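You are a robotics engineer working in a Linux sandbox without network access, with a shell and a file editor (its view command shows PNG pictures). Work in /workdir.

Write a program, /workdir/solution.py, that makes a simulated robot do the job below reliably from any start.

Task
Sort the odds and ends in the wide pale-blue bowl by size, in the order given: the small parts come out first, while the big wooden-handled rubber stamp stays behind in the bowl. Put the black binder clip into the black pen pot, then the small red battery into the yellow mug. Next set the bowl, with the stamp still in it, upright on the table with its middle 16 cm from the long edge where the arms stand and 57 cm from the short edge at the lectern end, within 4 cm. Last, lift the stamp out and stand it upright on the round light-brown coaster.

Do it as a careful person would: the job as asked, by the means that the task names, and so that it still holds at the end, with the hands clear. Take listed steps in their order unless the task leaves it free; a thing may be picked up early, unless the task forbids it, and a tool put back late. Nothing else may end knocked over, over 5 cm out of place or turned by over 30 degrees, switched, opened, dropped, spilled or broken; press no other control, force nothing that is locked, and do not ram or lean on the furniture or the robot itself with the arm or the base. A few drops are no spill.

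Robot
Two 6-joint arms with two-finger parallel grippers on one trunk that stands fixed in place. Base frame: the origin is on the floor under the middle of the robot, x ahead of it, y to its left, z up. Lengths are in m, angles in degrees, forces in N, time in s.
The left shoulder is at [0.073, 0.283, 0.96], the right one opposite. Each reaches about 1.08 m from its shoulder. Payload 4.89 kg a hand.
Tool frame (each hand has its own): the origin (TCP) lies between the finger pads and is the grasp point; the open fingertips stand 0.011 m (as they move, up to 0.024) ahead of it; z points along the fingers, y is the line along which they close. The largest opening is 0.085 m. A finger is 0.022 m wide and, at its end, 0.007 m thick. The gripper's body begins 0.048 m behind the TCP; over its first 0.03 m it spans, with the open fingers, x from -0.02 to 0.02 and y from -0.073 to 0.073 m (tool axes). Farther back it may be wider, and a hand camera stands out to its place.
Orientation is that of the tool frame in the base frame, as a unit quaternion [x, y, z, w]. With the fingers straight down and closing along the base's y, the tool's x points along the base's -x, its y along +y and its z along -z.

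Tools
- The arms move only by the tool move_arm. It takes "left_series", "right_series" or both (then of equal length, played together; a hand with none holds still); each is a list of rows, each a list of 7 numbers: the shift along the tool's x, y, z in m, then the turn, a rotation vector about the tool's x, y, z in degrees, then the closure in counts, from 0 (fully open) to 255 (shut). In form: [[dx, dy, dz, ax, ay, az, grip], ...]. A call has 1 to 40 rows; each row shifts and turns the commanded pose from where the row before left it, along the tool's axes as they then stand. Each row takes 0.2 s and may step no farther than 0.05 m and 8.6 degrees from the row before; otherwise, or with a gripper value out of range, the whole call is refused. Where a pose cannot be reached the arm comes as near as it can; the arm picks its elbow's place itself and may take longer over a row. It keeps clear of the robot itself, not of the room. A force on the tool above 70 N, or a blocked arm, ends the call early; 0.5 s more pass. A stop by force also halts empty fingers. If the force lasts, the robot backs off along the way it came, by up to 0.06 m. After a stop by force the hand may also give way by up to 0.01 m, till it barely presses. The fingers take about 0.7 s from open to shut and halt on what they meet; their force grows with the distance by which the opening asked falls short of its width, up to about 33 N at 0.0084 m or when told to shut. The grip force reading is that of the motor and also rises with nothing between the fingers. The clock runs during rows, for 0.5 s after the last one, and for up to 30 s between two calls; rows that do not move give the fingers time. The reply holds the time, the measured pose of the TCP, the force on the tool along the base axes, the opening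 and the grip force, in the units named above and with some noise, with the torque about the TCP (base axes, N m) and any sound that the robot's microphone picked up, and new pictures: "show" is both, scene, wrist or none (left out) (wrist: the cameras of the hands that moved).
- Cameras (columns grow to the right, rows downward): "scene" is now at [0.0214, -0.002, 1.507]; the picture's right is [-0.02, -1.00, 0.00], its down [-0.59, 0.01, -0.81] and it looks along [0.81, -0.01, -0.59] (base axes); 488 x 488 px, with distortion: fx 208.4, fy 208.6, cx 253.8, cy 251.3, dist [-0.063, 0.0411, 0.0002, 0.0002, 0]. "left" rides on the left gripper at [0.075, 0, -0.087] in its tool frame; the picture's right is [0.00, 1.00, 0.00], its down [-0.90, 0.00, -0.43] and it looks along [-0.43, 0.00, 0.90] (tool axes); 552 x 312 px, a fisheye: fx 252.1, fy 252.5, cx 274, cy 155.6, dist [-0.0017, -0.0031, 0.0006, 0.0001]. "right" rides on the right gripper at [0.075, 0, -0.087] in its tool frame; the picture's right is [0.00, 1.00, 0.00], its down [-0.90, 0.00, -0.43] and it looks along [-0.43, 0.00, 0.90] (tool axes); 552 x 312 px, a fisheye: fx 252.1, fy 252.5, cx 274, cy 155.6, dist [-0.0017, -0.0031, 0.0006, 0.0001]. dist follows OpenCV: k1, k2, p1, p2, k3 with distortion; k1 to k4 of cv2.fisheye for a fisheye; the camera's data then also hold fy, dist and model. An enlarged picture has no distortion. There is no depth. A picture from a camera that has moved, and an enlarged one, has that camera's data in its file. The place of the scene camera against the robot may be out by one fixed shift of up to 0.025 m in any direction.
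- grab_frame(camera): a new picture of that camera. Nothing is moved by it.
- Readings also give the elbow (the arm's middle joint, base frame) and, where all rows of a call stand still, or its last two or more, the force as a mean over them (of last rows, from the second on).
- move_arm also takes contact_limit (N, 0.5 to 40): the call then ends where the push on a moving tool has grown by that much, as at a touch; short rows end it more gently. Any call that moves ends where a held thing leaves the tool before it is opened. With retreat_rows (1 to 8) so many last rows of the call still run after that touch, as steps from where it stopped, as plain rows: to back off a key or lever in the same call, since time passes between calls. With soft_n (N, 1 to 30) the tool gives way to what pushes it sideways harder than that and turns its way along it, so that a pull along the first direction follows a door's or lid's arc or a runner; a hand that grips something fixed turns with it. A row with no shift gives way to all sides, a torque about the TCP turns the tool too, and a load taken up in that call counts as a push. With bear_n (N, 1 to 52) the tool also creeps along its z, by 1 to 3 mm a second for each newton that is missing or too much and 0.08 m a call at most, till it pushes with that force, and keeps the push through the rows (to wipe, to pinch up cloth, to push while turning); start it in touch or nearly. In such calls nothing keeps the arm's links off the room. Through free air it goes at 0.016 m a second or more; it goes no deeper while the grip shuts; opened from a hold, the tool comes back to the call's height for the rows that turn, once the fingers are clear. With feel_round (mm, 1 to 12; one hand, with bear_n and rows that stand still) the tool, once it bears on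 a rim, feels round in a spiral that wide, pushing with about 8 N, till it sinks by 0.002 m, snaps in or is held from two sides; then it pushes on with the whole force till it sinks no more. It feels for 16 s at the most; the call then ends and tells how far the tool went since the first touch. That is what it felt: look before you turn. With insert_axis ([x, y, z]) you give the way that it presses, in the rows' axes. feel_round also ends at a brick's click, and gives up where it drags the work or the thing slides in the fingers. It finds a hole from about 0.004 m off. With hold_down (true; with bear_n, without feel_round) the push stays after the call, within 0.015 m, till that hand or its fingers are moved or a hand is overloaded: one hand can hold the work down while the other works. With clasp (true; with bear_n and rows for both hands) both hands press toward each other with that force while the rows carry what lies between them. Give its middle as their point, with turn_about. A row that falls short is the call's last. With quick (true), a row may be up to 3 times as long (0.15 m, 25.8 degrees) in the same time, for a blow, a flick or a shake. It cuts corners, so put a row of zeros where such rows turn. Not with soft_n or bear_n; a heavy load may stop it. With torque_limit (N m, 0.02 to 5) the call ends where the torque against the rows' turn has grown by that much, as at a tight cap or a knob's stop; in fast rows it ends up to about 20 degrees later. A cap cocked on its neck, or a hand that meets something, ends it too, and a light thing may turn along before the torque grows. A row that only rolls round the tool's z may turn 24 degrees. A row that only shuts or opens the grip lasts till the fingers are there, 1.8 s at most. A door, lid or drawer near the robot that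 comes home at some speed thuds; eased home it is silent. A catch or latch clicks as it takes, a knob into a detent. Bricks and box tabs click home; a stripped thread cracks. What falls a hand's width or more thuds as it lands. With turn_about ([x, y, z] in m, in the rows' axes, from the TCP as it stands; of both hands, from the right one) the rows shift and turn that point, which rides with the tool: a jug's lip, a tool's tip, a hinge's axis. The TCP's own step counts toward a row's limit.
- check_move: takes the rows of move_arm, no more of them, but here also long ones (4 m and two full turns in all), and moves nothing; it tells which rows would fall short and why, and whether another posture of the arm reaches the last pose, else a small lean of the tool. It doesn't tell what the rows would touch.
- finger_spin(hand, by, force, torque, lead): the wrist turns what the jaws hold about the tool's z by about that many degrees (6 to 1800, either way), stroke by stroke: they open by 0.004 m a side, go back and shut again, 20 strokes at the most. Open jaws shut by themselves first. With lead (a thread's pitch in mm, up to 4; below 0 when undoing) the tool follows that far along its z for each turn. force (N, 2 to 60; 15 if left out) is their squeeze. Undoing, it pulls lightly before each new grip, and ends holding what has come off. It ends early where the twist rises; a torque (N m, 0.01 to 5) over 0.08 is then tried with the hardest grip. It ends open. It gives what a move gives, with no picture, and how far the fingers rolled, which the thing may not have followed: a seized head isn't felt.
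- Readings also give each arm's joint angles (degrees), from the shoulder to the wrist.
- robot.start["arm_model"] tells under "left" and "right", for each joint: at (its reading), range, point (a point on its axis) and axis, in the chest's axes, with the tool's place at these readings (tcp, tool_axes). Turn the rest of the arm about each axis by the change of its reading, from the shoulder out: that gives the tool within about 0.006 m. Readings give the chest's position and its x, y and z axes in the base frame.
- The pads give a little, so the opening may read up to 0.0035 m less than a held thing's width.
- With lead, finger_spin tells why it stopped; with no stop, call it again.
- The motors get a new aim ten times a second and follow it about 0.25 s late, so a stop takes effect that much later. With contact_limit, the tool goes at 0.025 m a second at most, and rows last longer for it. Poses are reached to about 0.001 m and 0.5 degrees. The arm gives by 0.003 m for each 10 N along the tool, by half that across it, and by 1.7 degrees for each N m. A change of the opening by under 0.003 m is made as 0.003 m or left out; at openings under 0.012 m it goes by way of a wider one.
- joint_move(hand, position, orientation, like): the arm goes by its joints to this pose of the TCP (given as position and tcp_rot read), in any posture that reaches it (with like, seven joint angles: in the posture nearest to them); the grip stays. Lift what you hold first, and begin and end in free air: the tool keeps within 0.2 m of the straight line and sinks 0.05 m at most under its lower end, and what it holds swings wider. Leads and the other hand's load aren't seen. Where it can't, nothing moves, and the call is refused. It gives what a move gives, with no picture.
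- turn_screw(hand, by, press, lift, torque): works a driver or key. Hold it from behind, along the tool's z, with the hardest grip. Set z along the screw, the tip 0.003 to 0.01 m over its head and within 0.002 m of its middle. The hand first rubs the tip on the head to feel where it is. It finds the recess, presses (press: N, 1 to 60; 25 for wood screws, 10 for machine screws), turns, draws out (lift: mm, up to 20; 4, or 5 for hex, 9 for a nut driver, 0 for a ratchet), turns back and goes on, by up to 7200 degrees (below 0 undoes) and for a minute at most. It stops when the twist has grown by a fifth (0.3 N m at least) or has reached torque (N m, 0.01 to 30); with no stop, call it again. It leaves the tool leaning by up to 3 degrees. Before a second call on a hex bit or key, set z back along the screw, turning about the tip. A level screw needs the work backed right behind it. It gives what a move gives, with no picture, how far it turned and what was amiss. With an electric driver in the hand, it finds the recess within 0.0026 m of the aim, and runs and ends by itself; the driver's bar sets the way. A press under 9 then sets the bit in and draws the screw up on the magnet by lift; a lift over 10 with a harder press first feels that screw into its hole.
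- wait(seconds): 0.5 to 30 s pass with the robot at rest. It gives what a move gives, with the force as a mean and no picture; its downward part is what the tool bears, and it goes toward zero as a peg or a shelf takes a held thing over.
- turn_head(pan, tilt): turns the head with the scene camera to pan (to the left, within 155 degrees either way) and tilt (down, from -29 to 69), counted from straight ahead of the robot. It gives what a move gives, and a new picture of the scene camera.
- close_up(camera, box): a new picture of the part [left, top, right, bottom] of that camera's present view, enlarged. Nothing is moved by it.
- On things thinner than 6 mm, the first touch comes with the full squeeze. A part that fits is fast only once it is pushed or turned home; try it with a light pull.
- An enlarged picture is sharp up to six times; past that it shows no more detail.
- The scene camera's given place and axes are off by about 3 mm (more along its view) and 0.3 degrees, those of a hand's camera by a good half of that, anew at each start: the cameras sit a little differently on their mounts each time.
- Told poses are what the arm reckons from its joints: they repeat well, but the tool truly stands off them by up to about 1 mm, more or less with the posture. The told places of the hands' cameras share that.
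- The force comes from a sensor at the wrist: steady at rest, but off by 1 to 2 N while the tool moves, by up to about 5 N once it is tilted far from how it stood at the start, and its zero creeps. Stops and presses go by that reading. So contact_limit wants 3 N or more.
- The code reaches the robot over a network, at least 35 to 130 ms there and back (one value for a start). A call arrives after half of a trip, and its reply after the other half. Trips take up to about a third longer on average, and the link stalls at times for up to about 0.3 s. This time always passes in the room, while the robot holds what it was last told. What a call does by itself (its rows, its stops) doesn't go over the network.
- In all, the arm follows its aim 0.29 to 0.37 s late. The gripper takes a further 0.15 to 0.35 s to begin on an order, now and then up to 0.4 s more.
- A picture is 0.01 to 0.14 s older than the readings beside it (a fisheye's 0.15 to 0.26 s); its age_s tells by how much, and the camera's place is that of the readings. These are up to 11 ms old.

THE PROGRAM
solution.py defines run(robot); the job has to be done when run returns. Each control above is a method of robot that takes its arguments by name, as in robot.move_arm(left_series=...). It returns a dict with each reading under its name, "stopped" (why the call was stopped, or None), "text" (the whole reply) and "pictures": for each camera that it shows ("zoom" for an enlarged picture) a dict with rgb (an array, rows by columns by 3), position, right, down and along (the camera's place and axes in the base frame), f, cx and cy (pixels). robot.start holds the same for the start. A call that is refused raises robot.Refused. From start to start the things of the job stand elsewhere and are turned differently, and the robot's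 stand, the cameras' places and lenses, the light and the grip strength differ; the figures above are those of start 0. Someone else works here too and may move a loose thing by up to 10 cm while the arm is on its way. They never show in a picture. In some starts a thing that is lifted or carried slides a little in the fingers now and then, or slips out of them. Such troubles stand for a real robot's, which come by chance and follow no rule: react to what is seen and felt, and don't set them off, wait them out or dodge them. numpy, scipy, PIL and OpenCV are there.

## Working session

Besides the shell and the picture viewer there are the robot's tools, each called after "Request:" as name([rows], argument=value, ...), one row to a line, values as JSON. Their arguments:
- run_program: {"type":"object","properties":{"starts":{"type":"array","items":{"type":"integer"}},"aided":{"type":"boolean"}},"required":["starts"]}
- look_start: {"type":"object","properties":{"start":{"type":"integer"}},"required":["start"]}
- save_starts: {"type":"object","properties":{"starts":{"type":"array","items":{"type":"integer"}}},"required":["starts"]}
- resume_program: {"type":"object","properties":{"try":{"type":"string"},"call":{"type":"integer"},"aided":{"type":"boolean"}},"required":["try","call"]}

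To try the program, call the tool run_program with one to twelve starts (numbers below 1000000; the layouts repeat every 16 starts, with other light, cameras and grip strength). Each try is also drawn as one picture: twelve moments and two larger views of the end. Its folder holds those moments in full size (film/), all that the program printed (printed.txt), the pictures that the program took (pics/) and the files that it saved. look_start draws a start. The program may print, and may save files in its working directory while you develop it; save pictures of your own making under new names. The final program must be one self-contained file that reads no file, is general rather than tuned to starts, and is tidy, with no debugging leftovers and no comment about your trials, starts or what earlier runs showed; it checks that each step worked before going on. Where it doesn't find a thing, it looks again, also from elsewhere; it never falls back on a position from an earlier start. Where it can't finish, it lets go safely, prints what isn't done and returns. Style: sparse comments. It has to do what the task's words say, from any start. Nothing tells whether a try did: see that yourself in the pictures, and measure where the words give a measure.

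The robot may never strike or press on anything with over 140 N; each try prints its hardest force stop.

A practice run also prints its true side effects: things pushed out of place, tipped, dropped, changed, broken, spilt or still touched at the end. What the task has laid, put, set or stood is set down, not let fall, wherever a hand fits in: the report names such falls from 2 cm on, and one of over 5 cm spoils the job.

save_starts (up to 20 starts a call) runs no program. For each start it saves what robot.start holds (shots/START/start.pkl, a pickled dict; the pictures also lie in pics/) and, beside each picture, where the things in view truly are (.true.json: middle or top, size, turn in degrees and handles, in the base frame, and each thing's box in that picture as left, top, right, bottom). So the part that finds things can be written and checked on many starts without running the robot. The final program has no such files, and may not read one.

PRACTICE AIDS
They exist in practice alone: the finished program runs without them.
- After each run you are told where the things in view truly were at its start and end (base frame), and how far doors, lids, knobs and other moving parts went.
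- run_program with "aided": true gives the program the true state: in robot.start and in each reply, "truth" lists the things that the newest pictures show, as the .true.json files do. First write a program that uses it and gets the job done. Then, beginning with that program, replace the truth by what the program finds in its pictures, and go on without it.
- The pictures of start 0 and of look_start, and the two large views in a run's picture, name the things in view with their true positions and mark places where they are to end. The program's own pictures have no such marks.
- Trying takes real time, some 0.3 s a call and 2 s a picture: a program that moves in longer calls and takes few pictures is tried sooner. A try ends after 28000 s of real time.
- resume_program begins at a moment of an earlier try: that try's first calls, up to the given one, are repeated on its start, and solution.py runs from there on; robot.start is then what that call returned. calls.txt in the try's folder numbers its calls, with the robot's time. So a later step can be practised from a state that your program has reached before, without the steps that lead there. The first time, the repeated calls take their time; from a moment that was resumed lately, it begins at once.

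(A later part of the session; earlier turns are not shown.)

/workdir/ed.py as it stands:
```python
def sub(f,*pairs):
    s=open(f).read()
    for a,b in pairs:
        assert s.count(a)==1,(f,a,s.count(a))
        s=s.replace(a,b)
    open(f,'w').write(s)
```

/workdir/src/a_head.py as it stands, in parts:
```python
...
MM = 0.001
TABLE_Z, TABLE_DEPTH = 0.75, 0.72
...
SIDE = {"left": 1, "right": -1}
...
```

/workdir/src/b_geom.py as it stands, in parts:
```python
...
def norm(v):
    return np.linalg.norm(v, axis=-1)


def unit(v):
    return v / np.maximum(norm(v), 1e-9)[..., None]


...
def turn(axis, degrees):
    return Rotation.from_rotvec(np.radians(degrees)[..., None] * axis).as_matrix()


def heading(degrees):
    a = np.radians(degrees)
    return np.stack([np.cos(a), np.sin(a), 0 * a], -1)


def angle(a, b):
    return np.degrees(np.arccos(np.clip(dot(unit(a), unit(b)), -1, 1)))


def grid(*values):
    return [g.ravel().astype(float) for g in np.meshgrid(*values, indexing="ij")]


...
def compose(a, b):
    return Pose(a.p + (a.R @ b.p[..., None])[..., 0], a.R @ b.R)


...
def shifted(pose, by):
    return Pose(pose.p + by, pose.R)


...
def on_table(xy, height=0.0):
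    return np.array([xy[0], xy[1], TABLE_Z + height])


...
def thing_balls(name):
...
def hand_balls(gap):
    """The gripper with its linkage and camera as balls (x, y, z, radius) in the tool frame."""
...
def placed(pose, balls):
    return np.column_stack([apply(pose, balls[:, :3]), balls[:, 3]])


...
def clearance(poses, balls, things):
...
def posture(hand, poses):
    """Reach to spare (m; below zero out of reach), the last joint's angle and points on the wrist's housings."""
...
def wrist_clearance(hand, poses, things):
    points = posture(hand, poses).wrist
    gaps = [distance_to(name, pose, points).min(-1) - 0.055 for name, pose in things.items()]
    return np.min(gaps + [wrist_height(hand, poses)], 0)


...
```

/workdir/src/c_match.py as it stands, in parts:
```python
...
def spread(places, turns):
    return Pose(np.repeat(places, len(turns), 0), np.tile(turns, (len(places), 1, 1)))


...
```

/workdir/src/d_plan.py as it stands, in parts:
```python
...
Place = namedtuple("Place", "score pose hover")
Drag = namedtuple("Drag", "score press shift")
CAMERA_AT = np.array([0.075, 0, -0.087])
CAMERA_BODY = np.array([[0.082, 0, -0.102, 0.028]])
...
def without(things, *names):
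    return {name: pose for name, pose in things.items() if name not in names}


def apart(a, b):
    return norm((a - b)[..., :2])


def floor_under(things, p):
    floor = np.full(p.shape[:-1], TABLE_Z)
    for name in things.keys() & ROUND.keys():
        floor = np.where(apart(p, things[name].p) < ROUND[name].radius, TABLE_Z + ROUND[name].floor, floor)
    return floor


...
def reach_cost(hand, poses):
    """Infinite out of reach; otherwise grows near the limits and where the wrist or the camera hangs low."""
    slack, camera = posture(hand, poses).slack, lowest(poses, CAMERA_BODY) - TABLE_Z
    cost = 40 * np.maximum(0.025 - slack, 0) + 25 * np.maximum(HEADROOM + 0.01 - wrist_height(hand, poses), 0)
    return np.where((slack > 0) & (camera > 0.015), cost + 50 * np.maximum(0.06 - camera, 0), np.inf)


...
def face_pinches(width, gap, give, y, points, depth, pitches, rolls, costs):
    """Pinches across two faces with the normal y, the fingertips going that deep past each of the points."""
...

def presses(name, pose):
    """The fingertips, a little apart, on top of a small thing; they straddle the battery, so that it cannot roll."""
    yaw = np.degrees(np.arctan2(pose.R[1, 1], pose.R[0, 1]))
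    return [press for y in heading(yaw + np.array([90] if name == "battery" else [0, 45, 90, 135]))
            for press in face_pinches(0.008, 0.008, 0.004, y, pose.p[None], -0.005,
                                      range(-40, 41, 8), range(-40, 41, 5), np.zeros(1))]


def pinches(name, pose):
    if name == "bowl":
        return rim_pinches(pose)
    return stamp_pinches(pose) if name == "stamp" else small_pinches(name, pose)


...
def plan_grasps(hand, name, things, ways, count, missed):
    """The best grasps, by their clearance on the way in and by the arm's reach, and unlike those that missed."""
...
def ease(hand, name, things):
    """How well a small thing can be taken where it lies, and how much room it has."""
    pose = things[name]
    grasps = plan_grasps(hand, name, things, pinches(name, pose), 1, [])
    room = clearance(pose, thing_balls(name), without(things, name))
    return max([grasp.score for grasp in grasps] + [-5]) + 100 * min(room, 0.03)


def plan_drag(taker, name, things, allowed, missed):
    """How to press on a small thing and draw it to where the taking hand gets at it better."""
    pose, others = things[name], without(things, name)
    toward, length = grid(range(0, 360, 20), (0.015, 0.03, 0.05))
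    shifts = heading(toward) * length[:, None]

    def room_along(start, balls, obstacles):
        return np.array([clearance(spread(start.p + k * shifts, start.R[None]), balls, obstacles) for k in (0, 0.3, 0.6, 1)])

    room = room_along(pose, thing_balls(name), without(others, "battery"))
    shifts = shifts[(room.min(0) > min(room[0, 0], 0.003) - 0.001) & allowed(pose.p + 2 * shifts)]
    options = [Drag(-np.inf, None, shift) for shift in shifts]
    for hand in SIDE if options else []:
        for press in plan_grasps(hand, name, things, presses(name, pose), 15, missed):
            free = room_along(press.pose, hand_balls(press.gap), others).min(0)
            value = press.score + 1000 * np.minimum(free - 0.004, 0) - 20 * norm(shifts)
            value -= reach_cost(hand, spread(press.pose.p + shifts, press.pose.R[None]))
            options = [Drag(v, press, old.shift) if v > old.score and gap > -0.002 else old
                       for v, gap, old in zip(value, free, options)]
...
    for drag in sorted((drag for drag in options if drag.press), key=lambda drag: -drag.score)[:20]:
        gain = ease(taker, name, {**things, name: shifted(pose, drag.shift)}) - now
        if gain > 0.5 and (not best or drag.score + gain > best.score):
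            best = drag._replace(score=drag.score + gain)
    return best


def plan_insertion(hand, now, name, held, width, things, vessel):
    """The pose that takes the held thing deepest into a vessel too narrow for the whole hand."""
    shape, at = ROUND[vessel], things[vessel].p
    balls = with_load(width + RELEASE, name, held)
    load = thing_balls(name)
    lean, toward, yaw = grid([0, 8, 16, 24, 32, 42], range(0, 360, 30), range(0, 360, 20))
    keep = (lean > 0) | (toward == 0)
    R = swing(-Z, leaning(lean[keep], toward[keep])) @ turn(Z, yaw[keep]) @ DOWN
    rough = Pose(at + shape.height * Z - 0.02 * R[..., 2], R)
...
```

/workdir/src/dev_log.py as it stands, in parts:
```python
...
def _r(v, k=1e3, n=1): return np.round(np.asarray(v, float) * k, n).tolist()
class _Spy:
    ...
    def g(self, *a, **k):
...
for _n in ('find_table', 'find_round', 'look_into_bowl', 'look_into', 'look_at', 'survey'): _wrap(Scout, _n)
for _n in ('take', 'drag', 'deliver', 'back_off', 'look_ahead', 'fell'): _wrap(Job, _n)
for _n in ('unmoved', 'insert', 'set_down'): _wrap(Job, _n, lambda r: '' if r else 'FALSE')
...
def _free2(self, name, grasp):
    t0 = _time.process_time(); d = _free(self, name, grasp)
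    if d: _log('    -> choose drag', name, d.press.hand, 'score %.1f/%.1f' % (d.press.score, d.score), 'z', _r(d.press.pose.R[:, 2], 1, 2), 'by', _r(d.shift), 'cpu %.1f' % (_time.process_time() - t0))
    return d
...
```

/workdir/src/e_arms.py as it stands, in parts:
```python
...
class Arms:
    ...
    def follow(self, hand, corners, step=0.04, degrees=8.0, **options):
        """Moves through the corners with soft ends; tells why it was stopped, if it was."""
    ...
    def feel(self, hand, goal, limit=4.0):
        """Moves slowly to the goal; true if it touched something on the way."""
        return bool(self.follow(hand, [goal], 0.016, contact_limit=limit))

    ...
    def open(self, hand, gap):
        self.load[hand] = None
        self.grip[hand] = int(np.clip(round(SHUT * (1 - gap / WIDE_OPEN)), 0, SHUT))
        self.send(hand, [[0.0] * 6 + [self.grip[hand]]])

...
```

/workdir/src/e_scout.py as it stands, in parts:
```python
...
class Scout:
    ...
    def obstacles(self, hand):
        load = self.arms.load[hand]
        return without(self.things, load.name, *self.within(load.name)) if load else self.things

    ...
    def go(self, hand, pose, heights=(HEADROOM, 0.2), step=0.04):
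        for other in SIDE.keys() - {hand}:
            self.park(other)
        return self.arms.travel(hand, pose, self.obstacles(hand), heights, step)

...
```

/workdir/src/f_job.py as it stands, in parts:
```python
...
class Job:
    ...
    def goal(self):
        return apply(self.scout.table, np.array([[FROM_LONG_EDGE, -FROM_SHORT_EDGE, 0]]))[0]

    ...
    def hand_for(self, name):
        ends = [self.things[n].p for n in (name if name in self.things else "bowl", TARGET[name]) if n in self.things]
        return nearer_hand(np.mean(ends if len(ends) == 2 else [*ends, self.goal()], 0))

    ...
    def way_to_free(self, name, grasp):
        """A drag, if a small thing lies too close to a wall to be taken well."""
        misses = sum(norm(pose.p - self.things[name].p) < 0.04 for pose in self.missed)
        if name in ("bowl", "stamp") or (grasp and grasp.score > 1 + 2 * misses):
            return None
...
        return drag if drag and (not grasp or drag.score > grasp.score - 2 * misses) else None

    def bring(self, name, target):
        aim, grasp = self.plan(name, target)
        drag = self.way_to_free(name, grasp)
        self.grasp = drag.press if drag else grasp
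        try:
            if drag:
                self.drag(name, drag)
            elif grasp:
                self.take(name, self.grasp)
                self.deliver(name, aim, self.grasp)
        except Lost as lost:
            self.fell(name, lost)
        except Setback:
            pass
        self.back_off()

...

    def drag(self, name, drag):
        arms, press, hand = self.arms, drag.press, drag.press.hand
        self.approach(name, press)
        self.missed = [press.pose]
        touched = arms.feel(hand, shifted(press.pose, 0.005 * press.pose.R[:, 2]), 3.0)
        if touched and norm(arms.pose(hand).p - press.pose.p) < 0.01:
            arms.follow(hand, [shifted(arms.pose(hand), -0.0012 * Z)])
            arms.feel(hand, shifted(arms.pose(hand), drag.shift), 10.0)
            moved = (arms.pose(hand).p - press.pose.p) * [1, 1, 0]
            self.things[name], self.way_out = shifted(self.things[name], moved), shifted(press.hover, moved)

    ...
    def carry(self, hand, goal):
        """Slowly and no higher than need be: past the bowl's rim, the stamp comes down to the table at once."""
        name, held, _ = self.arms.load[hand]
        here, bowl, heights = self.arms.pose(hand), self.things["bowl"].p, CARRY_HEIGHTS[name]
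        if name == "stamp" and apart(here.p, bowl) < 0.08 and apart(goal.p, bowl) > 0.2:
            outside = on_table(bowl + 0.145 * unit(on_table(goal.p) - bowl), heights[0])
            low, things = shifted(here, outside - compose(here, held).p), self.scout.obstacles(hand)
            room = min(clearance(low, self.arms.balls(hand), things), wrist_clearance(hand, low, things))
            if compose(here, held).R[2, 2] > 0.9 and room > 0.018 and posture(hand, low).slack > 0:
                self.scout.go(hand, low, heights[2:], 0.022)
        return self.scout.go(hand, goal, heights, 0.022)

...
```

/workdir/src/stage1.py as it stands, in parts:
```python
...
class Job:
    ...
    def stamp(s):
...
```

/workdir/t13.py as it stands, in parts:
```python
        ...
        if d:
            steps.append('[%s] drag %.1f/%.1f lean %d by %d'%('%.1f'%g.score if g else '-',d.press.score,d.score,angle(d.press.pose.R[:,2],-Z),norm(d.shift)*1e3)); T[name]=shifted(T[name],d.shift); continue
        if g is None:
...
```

```bash
cd /workdir && PYTHONPATH=. python - <<'E'
from ed import sub
s=open('src/d_plan.py').read()
a=s.index('def presses('); b=s.index('def pinches(')
s=s[:a]+'''def touches(name, pose, floor):
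    """For shifting a small thing: the fingertips straddle the battery, so that it cannot roll, and push the clip."""
    def ways(width, point, depth, yaws):
        across = heading(np.degrees(np.arctan2(pose.R[1, 0], pose.R[0, 0])) + np.array(yaws))
        return [way for y in ([unit(np.cross(pose.R[:, 1] + MM * X, Z))] if name == "battery" else across)
                for way in face_pinches(width, 0.008, 0.006, y, point[None], depth,
                                        range(-40, 41, 8), range(-40, 41, 5), np.zeros(1))]

    found = [Touch(ways(0.008, pose.p, -0.005, [0, 90]), None, -0.0012, 0 if name == "battery" else 5)]
    balls = placed(pose, thing_balls(name))
    for out in np.vstack([pose.R.T, -pose.R.T]) if name == "clip" else []:
        if abs(out[2]) < 0.5:
            out = unit(out * [1, 1, 0])
            far = ((balls[:, :3] - pose.p) @ out + balls[:, 3]).max() + 0.014
            spot = on_table(pose.p + far * out, floor - TABLE_Z + 0.002)
            found.append(Touch(ways(0.0, spot, 0.0, [0, 90]), -out, 0.0015, 100 * (far - 0.025)))
    return found


'''+s[b:]
a=s.index('def plan_drag('); b=s.index('def plan_insertion(')
s=s[:a]+'''def plan_nudge(taker, name, things, allowed, missed):
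    """How to shift a small thing to where the taking hand gets at it better."""
    pose, others = things[name], without(things, name)
    toward, length = grid(range(0, 360, 20), (0.015, 0.03, 0.05))
    shifts = heading(toward) * length[:, None]

    def room_along(start, balls, obstacles):
        return np.array([clearance(spread(start.p + k * shifts, start.R[None]), balls, obstacles) for k in (0, 0.3, 0.6, 1)])

    room = room_along(pose, thing_balls(name), without(others, "battery"))
    shifts = shifts[(room.min(0) > min(room[0, 0], 0.002) - 0.002) & allowed(pose.p + 2 * shifts)]
    options = [Nudge(-np.inf, None, shift, 0) for shift in shifts]
    for hand, touch in itertools.product(SIDE if options else [], touches(name, pose, floor_under(others, pose.p))):
        askew = 0 if touch.inward is None else np.maximum(angle(shifts, touch.inward) - 20, 0) / 4
        for press in plan_grasps(hand, name, things, touch.ways, 12, missed):
            free = room_along(press.pose, hand_balls(press.gap), others).min(0)
            value = press.score + 1000 * np.minimum(free - 0.004, 0) - 20 * norm(shifts) - touch.cost - askew
            value -= reach_cost(hand, spread(press.pose.p + shifts, press.pose.R[None]))
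            options = [Nudge(v, press, old.shift, touch.lift) if v > old.score and ok else old
                       for v, ok, old in zip(value, (free > -0.002) & (askew < 6), options)]
    now, best = ease(taker, name, things), None
    for nudge in sorted((nudge for nudge in options if nudge.press), key=lambda nudge: -nudge.score)[:20]:
        gain = ease(taker, name, {**things, name: shifted(pose, nudge.shift)}) - now
        if gain > 0.5 and (not best or nudge.score + gain > best.score):
            best = nudge._replace(score=nudge.score + gain)
    return best


'''+s[b:]
s=s.replace('''Drag = namedtuple("Drag", "score press shift")
''','''Touch = namedtuple("Touch", "ways inward lift cost")  # lift: after the fingertips have met the thing or the floor
Nudge = namedtuple("Nudge", "score press shift lift")
''')
open('src/d_plan.py','w').write(s)
sub('src/f_job.py',
('''"""A drag, if a small''','''"""A nudge, if a small'''),
('''        drag = plan_drag(self.hand_for(name), name, self.things, self.scout.on_top, self.missed)
        return drag if drag and (not grasp or drag.score > grasp.score - 2 * misses) else None
''','''        nudge = plan_nudge(self.hand_for(name), name, self.things, self.scout.on_top, self.missed)
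        return nudge if nudge and (not grasp or nudge.score > grasp.score - 2 * misses) else None
'''),
('''        drag = self.way_to_free(name, grasp)
        self.grasp = drag.press if drag else grasp
        try:
            if drag:
                self.drag(name, drag)
''','''        nudge = self.way_to_free(name, grasp)
        self.grasp = nudge.press if nudge else grasp
        try:
            if nudge:
                self.nudge(name, nudge)
'''),
('''    def drag(self, name, drag):
        arms, press, hand = self.arms, drag.press, drag.press.hand
''','''    def nudge(self, name, nudge):
        arms, press, hand = self.arms, nudge.press, nudge.press.hand
'''),
('''        touched = arms.feel(hand, shifted(press.pose, 0.005 * press.pose.R[:, 2]), 3.0)
        if touched and norm(arms.pose(hand).p - press.pose.p) < 0.01:
            arms.follow(hand, [shifted(arms.pose(hand), -0.0012 * Z)])
            arms.feel(hand, shifted(arms.pose(hand), drag.shift), 10.0)
''','''        arms.feel(hand, shifted(press.pose, 0.006 * press.pose.R[:, 2]), 3.0)
        if norm(arms.pose(hand).p - press.pose.p) < 0.01:
            arms.follow(hand, [shifted(arms.pose(hand), nudge.lift * Z)])
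            arms.feel(hand, shifted(arms.pose(hand), nudge.shift + 0.004 * unit(nudge.shift)), 8.0)
'''),
('''        if name == "stamp" and apart(here.p, bowl) < 0.08 and apart(goal.p, bowl) > 0.2:
            outside = on_table(bowl + 0.145 * unit(on_table(goal.p) - bowl), heights[0])
            low, things = shifted(here, outside - compose(here, held).p), self.scout.obstacles(hand)
            room = min(clearance(low, self.arms.balls(hand), things), wrist_clearance(hand, low, things))
            if compose(here, held).R[2, 2] > 0.9 and room > 0.018 and posture(hand, low).slack > 0:
                self.scout.go(hand, low, heights[2:], 0.022)
''','''        stamp, things = compose(here, held), self.scout.obstacles(hand)
        leaving = name == "stamp" and stamp.R[2, 2] > 0.9 and apart(here.p, bowl) < 0.08 and apart(goal.p, bowl) > 0.2
        for veer in (0.0, 20.0, -20.0, 40.0, -40.0) if leaving else ():
            outside = on_table(bowl + 0.145 * turn(Z, veer) @ unit(on_table(goal.p) - bowl), heights[0])
            low = shifted(here, outside - stamp.p)
            room = min(clearance(low, self.arms.balls(hand), things), wrist_clearance(hand, low, things))
            if room > 0.018 and posture(hand, low).slack > 0:
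                self.scout.go(hand, low, heights[2:], 0.022)
                break
'''))
sub('src/dev_log.py',("'take', 'drag',","'take', 'nudge',"),("'by', _r(d.shift),","'by', _r(d.shift), 'lift', d.lift,"))
sub('t13.py',("'[%s] drag %.1f/%.1f lean %d by %d'%('%.1f'%g.score if g else '-',","'[%s] drag%s %.1f/%.1f lean %d by %d'%('%.1f'%g.score if g else '-','-top' if d.lift<0 else '-side',"))
E
export OMP_NUM_THREADS=1 OPENBLAS_NUM_THREADS=1; python t13.py clip 2 50 > /tmp/a.txt & python t13.py battery 2 40 > /tmp/b.txt; wait; cat /tmp/a.txt /tmp/b.txt | grep 'drag\|NONE\|(-'
```

```text
11 [0.8, 0.08] tilt 0 in cl 1 [-] drag-top 6.9/2.8 lean 0 by 15 | pot l w32 (-3.4) 11/23 13s
13 [0.82, 0.08] tilt 101 in cl 7 [-0.6] drag-top 6.7/8.7 lean 9 by 30 | pot l w32 (6.8) 0/0 37s
1 [0.96, 0.16] tilt 101  cl 4 [-2.7] drag-top 6.0/11.2 lean 23 by 29 | pot l w32 (5.9) 14/7 13s
6 [0.83, 0.14] tilt 0  cl 6 [-] drag-side 5.7/15.0 lean 24 by 50 | pot l w32 (6.5) 11/15 8s
14 [0.82, 0.09] tilt 0  cl 9 [-2.0] drag-side 5.8/11.9 lean 24 by 50 | pot l w32 (6.6) 0/0 12s
13 [0.73, 0.13] tilt 0  cl 11 [-] drag-side 6.3/15.3 lean 12 by 50 | pot l w32 (6.3) 11/23 11s
0 [0.91, 0.08] tilt 101  cl 4 [-] drag-top -0.7/2.0 lean 33 by 50 | pot l w32 (5.7) 16/7 16s
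4 [0.72, -0.01] tilt 0  cl 7 [-] drag-side 5.3/13.1 lean 25 by 30 | pot l w32 (3.1) 28/0 12s
8 [0.89, 0.02] tilt 0  cl 2 [-] drag-top 4.7/10.8 lean 21 by 50 | pot l w32 (6.4) 3/23 8s
2 [1.03, 0.21] tilt 0  cl 4 [-] drag-side 2.0/-9.0 lean 29 by 29 | [-] drag-top 0.1/2.1 lean 40 by 49 | pot l w32 (4.1) 17/15 3s
10 [0.82, 0.01] tilt 101 in cl 3 [-1.0] drag-top 6.6/5.4 lean 9 by 15 | pot l w32 (3.9) 0/0 15s
13 [0.86, 0.13] tilt 0  cl 4 [-] drag-top 5.8/13.9 lean 25 by 30 | pot l w32 (6.6) 3/0 10s
4 [0.8, 0.1] tilt 101 in cl 4 [-0.9] drag-top 6.9/9.5 lean 0 by 29 | pot l w32 (6.9) 0/0 26s
11 [0.82, 0.01] tilt 101 in cl 0 [-] drag-top 6.5/11.5 lean 12 by 30 | pot l w32 (6.6) 3/0 15s
13 [0.94, 0.37] tilt 101  cl 0 [-0.4] drag-side 5.8/10.7 lean 21 by 50 | pot l w32 (6.4) 5/0 13s
8 [0.92, 0.17] tilt 101  cl 6 [-2.5] drag-side 1.3/-0.2 lean 21 by 14 | [-0.2] drag-top 3.0/2.8 lean 4 by 15 | pot l w32 (5.5) 5/7 33s
2 [1.02, 0.26] tilt 0  cl 1 [-] drag-top 4.6/10.5 lean 35 by 49 | pot l w32 (5.5) 16/15 3s
8 [0.76, 0.08] tilt 0  cl 0 [-] drag-side 5.8/14.7 lean 24 by 49 | pot l w32 (6.3) 11/15 10s
11 [0.82, 0.08] tilt 101 in cl 1 [-] drag-top 6.5/13.7 lean 16 by 30 | pot l w32 (6.6) 3/0 16s
1 [0.84, -0.28] tilt 0  cl 1 NONE | #4 2s
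7 [0.68, -0.07] tilt 0  cl 5 [-] drag-top 4.2/15.8 lean 35 by 50 | mug r w14 (6.2) 5/0 13s
8 [0.85, 0.05] tilt 0 in cl 4 [-1.5] drag-top 6.4/12.6 lean 18 by 30 | mug r w14 (1.6) 14/0 9s
3 [0.68, 0.05] tilt 0  cl 8 [-] drag-top 4.8/15.6 lean 35 by 29 | mug r w14 (5.2) 15/0 20s
14 [0.72, -0.35] tilt 0  cl 10 [0.6] drag-top 5.4/11.5 lean 29 by 29 | mug r w14 (5.9) 15/0 11s
3 [0.65, -0.12] tilt 0  cl 3 [-] drag-top 1.7/12.2 lean 54 by 50 | mug r w14 (6.2) 7/0 14s
4 [0.74, 0.11] tilt 0  cl 8 [-] drag-top 4.2/14.4 lean 40 by 30 | mug l w14 (4.9) 14/7 16s
3 [0.75, 0.14] tilt 0 in cl 7 [-2.5] drag-top 3.7/12.1 lean 4 by 29 | mug l w14 (5.7) 11/0 16s
8 [0.86, 0.05] tilt 0 in cl 3 [-2.4] drag-top 6.1/15.8 lean 21 by 50 | mug r w14 (5.7) 14/0 10s
0 [0.83, -0.03] tilt 0 in cl 11 [-1.4] drag-top 4.4/10.5 lean 12 by 29 | mug r w14 (5.5) 3/23 17s
0 [0.87, -0.03] tilt 0 in cl 0 [-3.9] drag-top 2.0/9.2 lean 15 by 30 | mug r w14 (5.9) 11/0 7s
12 [0.8, -0.15] tilt 0  cl 3 [-] drag-top -3.7/-0.8 lean 41 by 15 | mug r w14 (4.0) 17/7 11s
4 [0.71, -0.08] tilt 0  cl 9 [-1.0] drag-top 2.0/9.7 lean 24 by 50 | mug r w14 (6.1) 7/0 21s
7 [0.82, 0.06] tilt 0 in cl 6 [-] drag-top 0.4/7.3 lean 16 by 30 | mug l w14 (6.0) 8/0 8s
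6 [0.83, 0.0] tilt 0 in cl 2 [-] drag-top 6.5/17.2 lean 14 by 49 | mug r w14 (6.7) 3/0 10s
12 [0.76, 0.02] tilt 0 in cl 0 [-] drag-top 6.3/17.9 lean 19 by 29 | mug r w14 (6.5) 3/0 16s
```

```bash
cd /workdir && ls && cat build.sh && wc -l src/* && cat src/dev_fault.py && cat src/dev_log.py
```

```text
base0.py
build.sh
cstat.py
data.py
ed.py
ev.py
gv.py
lay.py
mkset.py
mont.py
ov.py
pics
reg.py
runs
rz.py
sets
shots
show.py
sm.py
solution.py
src
start0
t1.py
t10.py
t11.py
t12.py
t13.py
t14.py
t15.py
t16.py
t17.py
t18.py
t18mod.py
t18s.py
t19.py
t2.py
t20.py
t21.py
t22.py
t3.py
t4.py
t5.py
t6.py
t7.py
t8.py
t9.py
tplan.py
tune.py
v
vis.py
yz.py
#!/bin/bash
cd /workdir; out=solution.py; : > $out; first=1
for f in a_head b_geom c_vision c_match d_plan e_arms e_eyes e_scout f_job "$@"; do
  [ -z "$first" ] && printf '\n\n' >> $out; first=; cat src/$f.py >> $out; done
python -c "import ast;ast.parse(open('solution.py').read())"; wc -l $out
   43 src/a_head.py
  209 src/b_geom.py
  184 src/c_match.py
  180 src/c_vision.py
  314 src/d_plan.py
   28 src/dev_fault.py
   89 src/dev_log.py
   86 src/e_arms.py
   46 src/e_eyes.py
  211 src/e_scout.py
  302 src/f_job.py
  114 src/stage1.py
 1806 total
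_DROPS = ['clip', 'battery', 'bowl', 'stamp']; _SHIFTS = []; _SALT = 1
_fault = {}
_send = Arms.send
def _send2(self, hand, rows, **options):
    load = self.load[hand]; rng = _fault['rng']
    if load and load.name in _fault['drops'] and _spy[0].tag.startswith('deliver') and not options and len(rows) > 6:
        k = int(rng.integers(3, len(rows) - 2)); _fault['drops'].remove(load.name)
        wide = int(SHUT * (1 - (load.gap + (0.03 if load.name == 'bowl' else 0.012)) / WIDE_OPEN))
        _log('   FAULT drop', load.name, k, len(rows))
        self.state = self.robot.move_arm(**{hand + '_series': rows[:k - 2] + [r[:6] + [wide] for r in rows[k - 2:k + 1]] + [[0] * 6 + [wide]] * 2})
        self.load[hand] = None
        raise Lost(compose(self.pose(hand), load.held))
    return _send(self, hand, rows, **options)
Arms.send = _send2
_plan = Job.plan
def _plan2(self, name, target):
    for n in (name, target):
        if n in _fault['shifts']:
            _fault['shifts'].remove(n); rng = _fault['rng']
            by = heading(rng.uniform(0, 360)) * (rng.uniform(.03, .1) if n in ROUND else rng.uniform(.005, .03))
            _log('   FAULT shift', n, _r(by)); self.scout.put(n, shifted(self.things[n], by)); break
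    return _plan(self, name, target)
Job.plan = _plan2
_run2 = run
def run(robot):
    seed = int(abs(robot.start['pictures']['scene']['position'][0]) * 1e5 + robot.start['pictures']['scene']['f'] * 10) + _SALT
    _fault.update(rng=np.random.default_rng(seed), drops=list(_DROPS), shifts=list(_SHIFTS))
    _run2(robot)
import pickle as _pickle, time as _time, builtins as _b
_out = []
def _log(*a):
    if not _out: _out.append(open('out.txt', 'w'))
    _b.print(*a, file=_out[0], flush=True)
def _r(v, k=1e3, n=1): return np.round(np.asarray(v, float) * k, n).tolist()
class _Spy:
    def __init__(self, robot):
        self._r = robot; self.Refused = robot.Refused; self.start = robot.start; self._n = 0; self.tag = ''; self.t = 0
        self._f = open('log.pkl', 'wb'); self.truth = {}; self.job = None; self._keep('start', {}, robot.start)
    def _keep(self, name, kw, r):
        short = {'binder clip':'clip','pen pot':'pot','rechargeable cell':'battery','rinsing bowl':'bowl','rubber stamp':'stamp','water glass':'glass','meeting table':'table'}
        self.t = r.get('t', self.t)
        for t in r.get('truth') or []:
            n = short.get(t['name'], t['name'])
            if 'centre' in t and n in self.truth and np.linalg.norm(np.subtract(self.truth[n]['centre'], t['centre'])) > .003:
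                _log('   ~ truth', n, self.truth[n]['centre'], '->', t['centre'], t.get('yaw'), t.get('tilt'), 'call', self._n)
            self.truth[n] = t
        if r.get('stopped'): _log('   ~ stopped', self._n, r['stopped'][:110])
        for l in r.get('text', '').split('\n'):
            if 'sound' in l or 'heard' in l or 'out of reach' in l: _log('   ~', self._n, l[:160])
        _pickle.dump(dict(n=self._n, call=name, kw=kw, tag=self.tag, reply={k: v for k, v in r.items() if k != 'pictures'},
                          pics={c: {k: v for k, v in p.items() if k != 'rgb'} | {'png': cv2.imencode('.png', p['rgb'])[1]} for c, p in (r.get('pictures') or {}).items()},
                          truth=dict(self.truth), things={k: tuple(v) for k, v in self.job.things.items()} if self.job else {},
                          error=dict(self.job.scout.eyes.error) if self.job else {}), self._f); self._f.flush()
    def __getattr__(self, name):
        def call(**kw):
            r = getattr(self._r, name)(**kw); self._n += 1; self._keep(name, kw, r); return r
        return call
_spy = []
def _err(name, pose):
    t = _spy[0].truth.get(name)
    if not t: return ''
    if name == 'table': return 'rel top %s yaw %.1f' % (_r((pose.p - t['top'])[:2]), np.degrees(np.arctan2(pose.R[1, 0], pose.R[0, 0])))
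    c = np.array(t['centre']); p = apply(pose, np.array([{'clip': [0, .0145, 0], 'stamp': [0, 0, .0385]}.get(name, [0, 0, 0.])]))[0]
    if name == 'mug': c = c - .0185 * heading(t['yaw'])
    return 'err %s' % _r((p - c)[:3 if name in SOLID else 2])
_credible = credible
def credible(name, fit, share=1.0):
    ok = _credible(name, fit, share)
    line = (name, 'none') if fit is None else (name, 'ok ' if ok else 'NO ', '%.2f %.2f' % fit[1:], _r(fit.pose.p, 1, 3), 'tilt %.0f' % angle(fit.pose.R[:, 2], Z) if name in SOLID else '', _err(name, fit.pose))
    if line != getattr(credible, 'last', None): _log('      ', _spy[0]._n, *line)
    credible.last = line
    return ok
def _wrap(cls, name, show=lambda r: ''):
    f = getattr(cls, name)
    def g(self, *a, **k):
        text = name + ' ' + ' '.join(x for x in a if isinstance(x, str)); old = _spy[0].tag; _spy[0].tag = text
        _log('%5.1f #%d' % (_spy[0].t, _spy[0]._n), text); t0 = _time.process_time()
        try: r = f(self, *a, **k)
        except Exception as e:
            _log('   !!', text, type(e).__name__, e if isinstance(e, Stuck) else ''); raise
        finally: _spy[0].tag = old
        s = show(r) if show(r) else ''
        if s: _log('    ->', text, s, 'cpu %.1f' % (_time.process_time() - t0))
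        return r
    setattr(cls, name, g)
for _n in ('find_table', 'find_round', 'look_into_bowl', 'look_into', 'look_at', 'survey'): _wrap(Scout, _n)
for _n in ('take', 'nudge', 'deliver', 'back_off', 'look_ahead', 'fell'): _wrap(Job, _n)
for _n in ('unmoved', 'insert', 'set_down'): _wrap(Job, _n, lambda r: '' if r else 'FALSE')
_choose = Job.choose
def _choose2(self, name, aim, things):
    t0 = _time.process_time(); s, g = _choose(self, name, aim, things)
    if things is self.things: _log('    -> choose', name, aim.target, 'NONE' if g is None else '%s score %.1f/%.1f at %s z %s w %.3f' % (g.hand, g.score, s, _r(g.pose.p, 1, 3), _r(g.pose.R[:, 2], 1, 2), g.width), 'cpu %.1f' % (_time.process_time() - t0))
    return s, g
Job.choose = _choose2
_free = Job.way_to_free
def _free2(self, name, grasp):
    t0 = _time.process_time(); d = _free(self, name, grasp)
    if d: _log('    -> choose drag', name, d.press.hand, 'score %.1f/%.1f' % (d.press.score, d.score), 'z', _r(d.press.pose.R[:, 2], 1, 2), 'by', _r(d.shift), 'lift', d.lift, 'cpu %.1f' % (_time.process_time() - t0))
    return d
Job.way_to_free = _free2
_cal = Eyes.calibrate
def _calibrate(self, hand, *a):
    _cal(self, hand, *a); _log('    calibrated', hand, None if self.error[hand] is None else _r(self.error[hand]))
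Eyes.calibrate = _calibrate
_shut = Arms.shut
def _shut2(self, hand, width):
    _shut(self, hand, width); _log('    shut', self.gap(hand))
Arms.shut = _shut2
_init = Job.__init__
def _init2(self, robot):
    _init(self, robot); robot.job = self
Job.__init__ = _init2
_run = run
def run(robot):
    _spy[:] = [_Spy(robot)]; _out.clear(); t0 = _time.process_time()
    try: _run(_spy[0])
    finally: _log('end t', _spy[0].t, 'calls', _spy[0]._n, 'cpu %.0f' % (_time.process_time() - t0))
```

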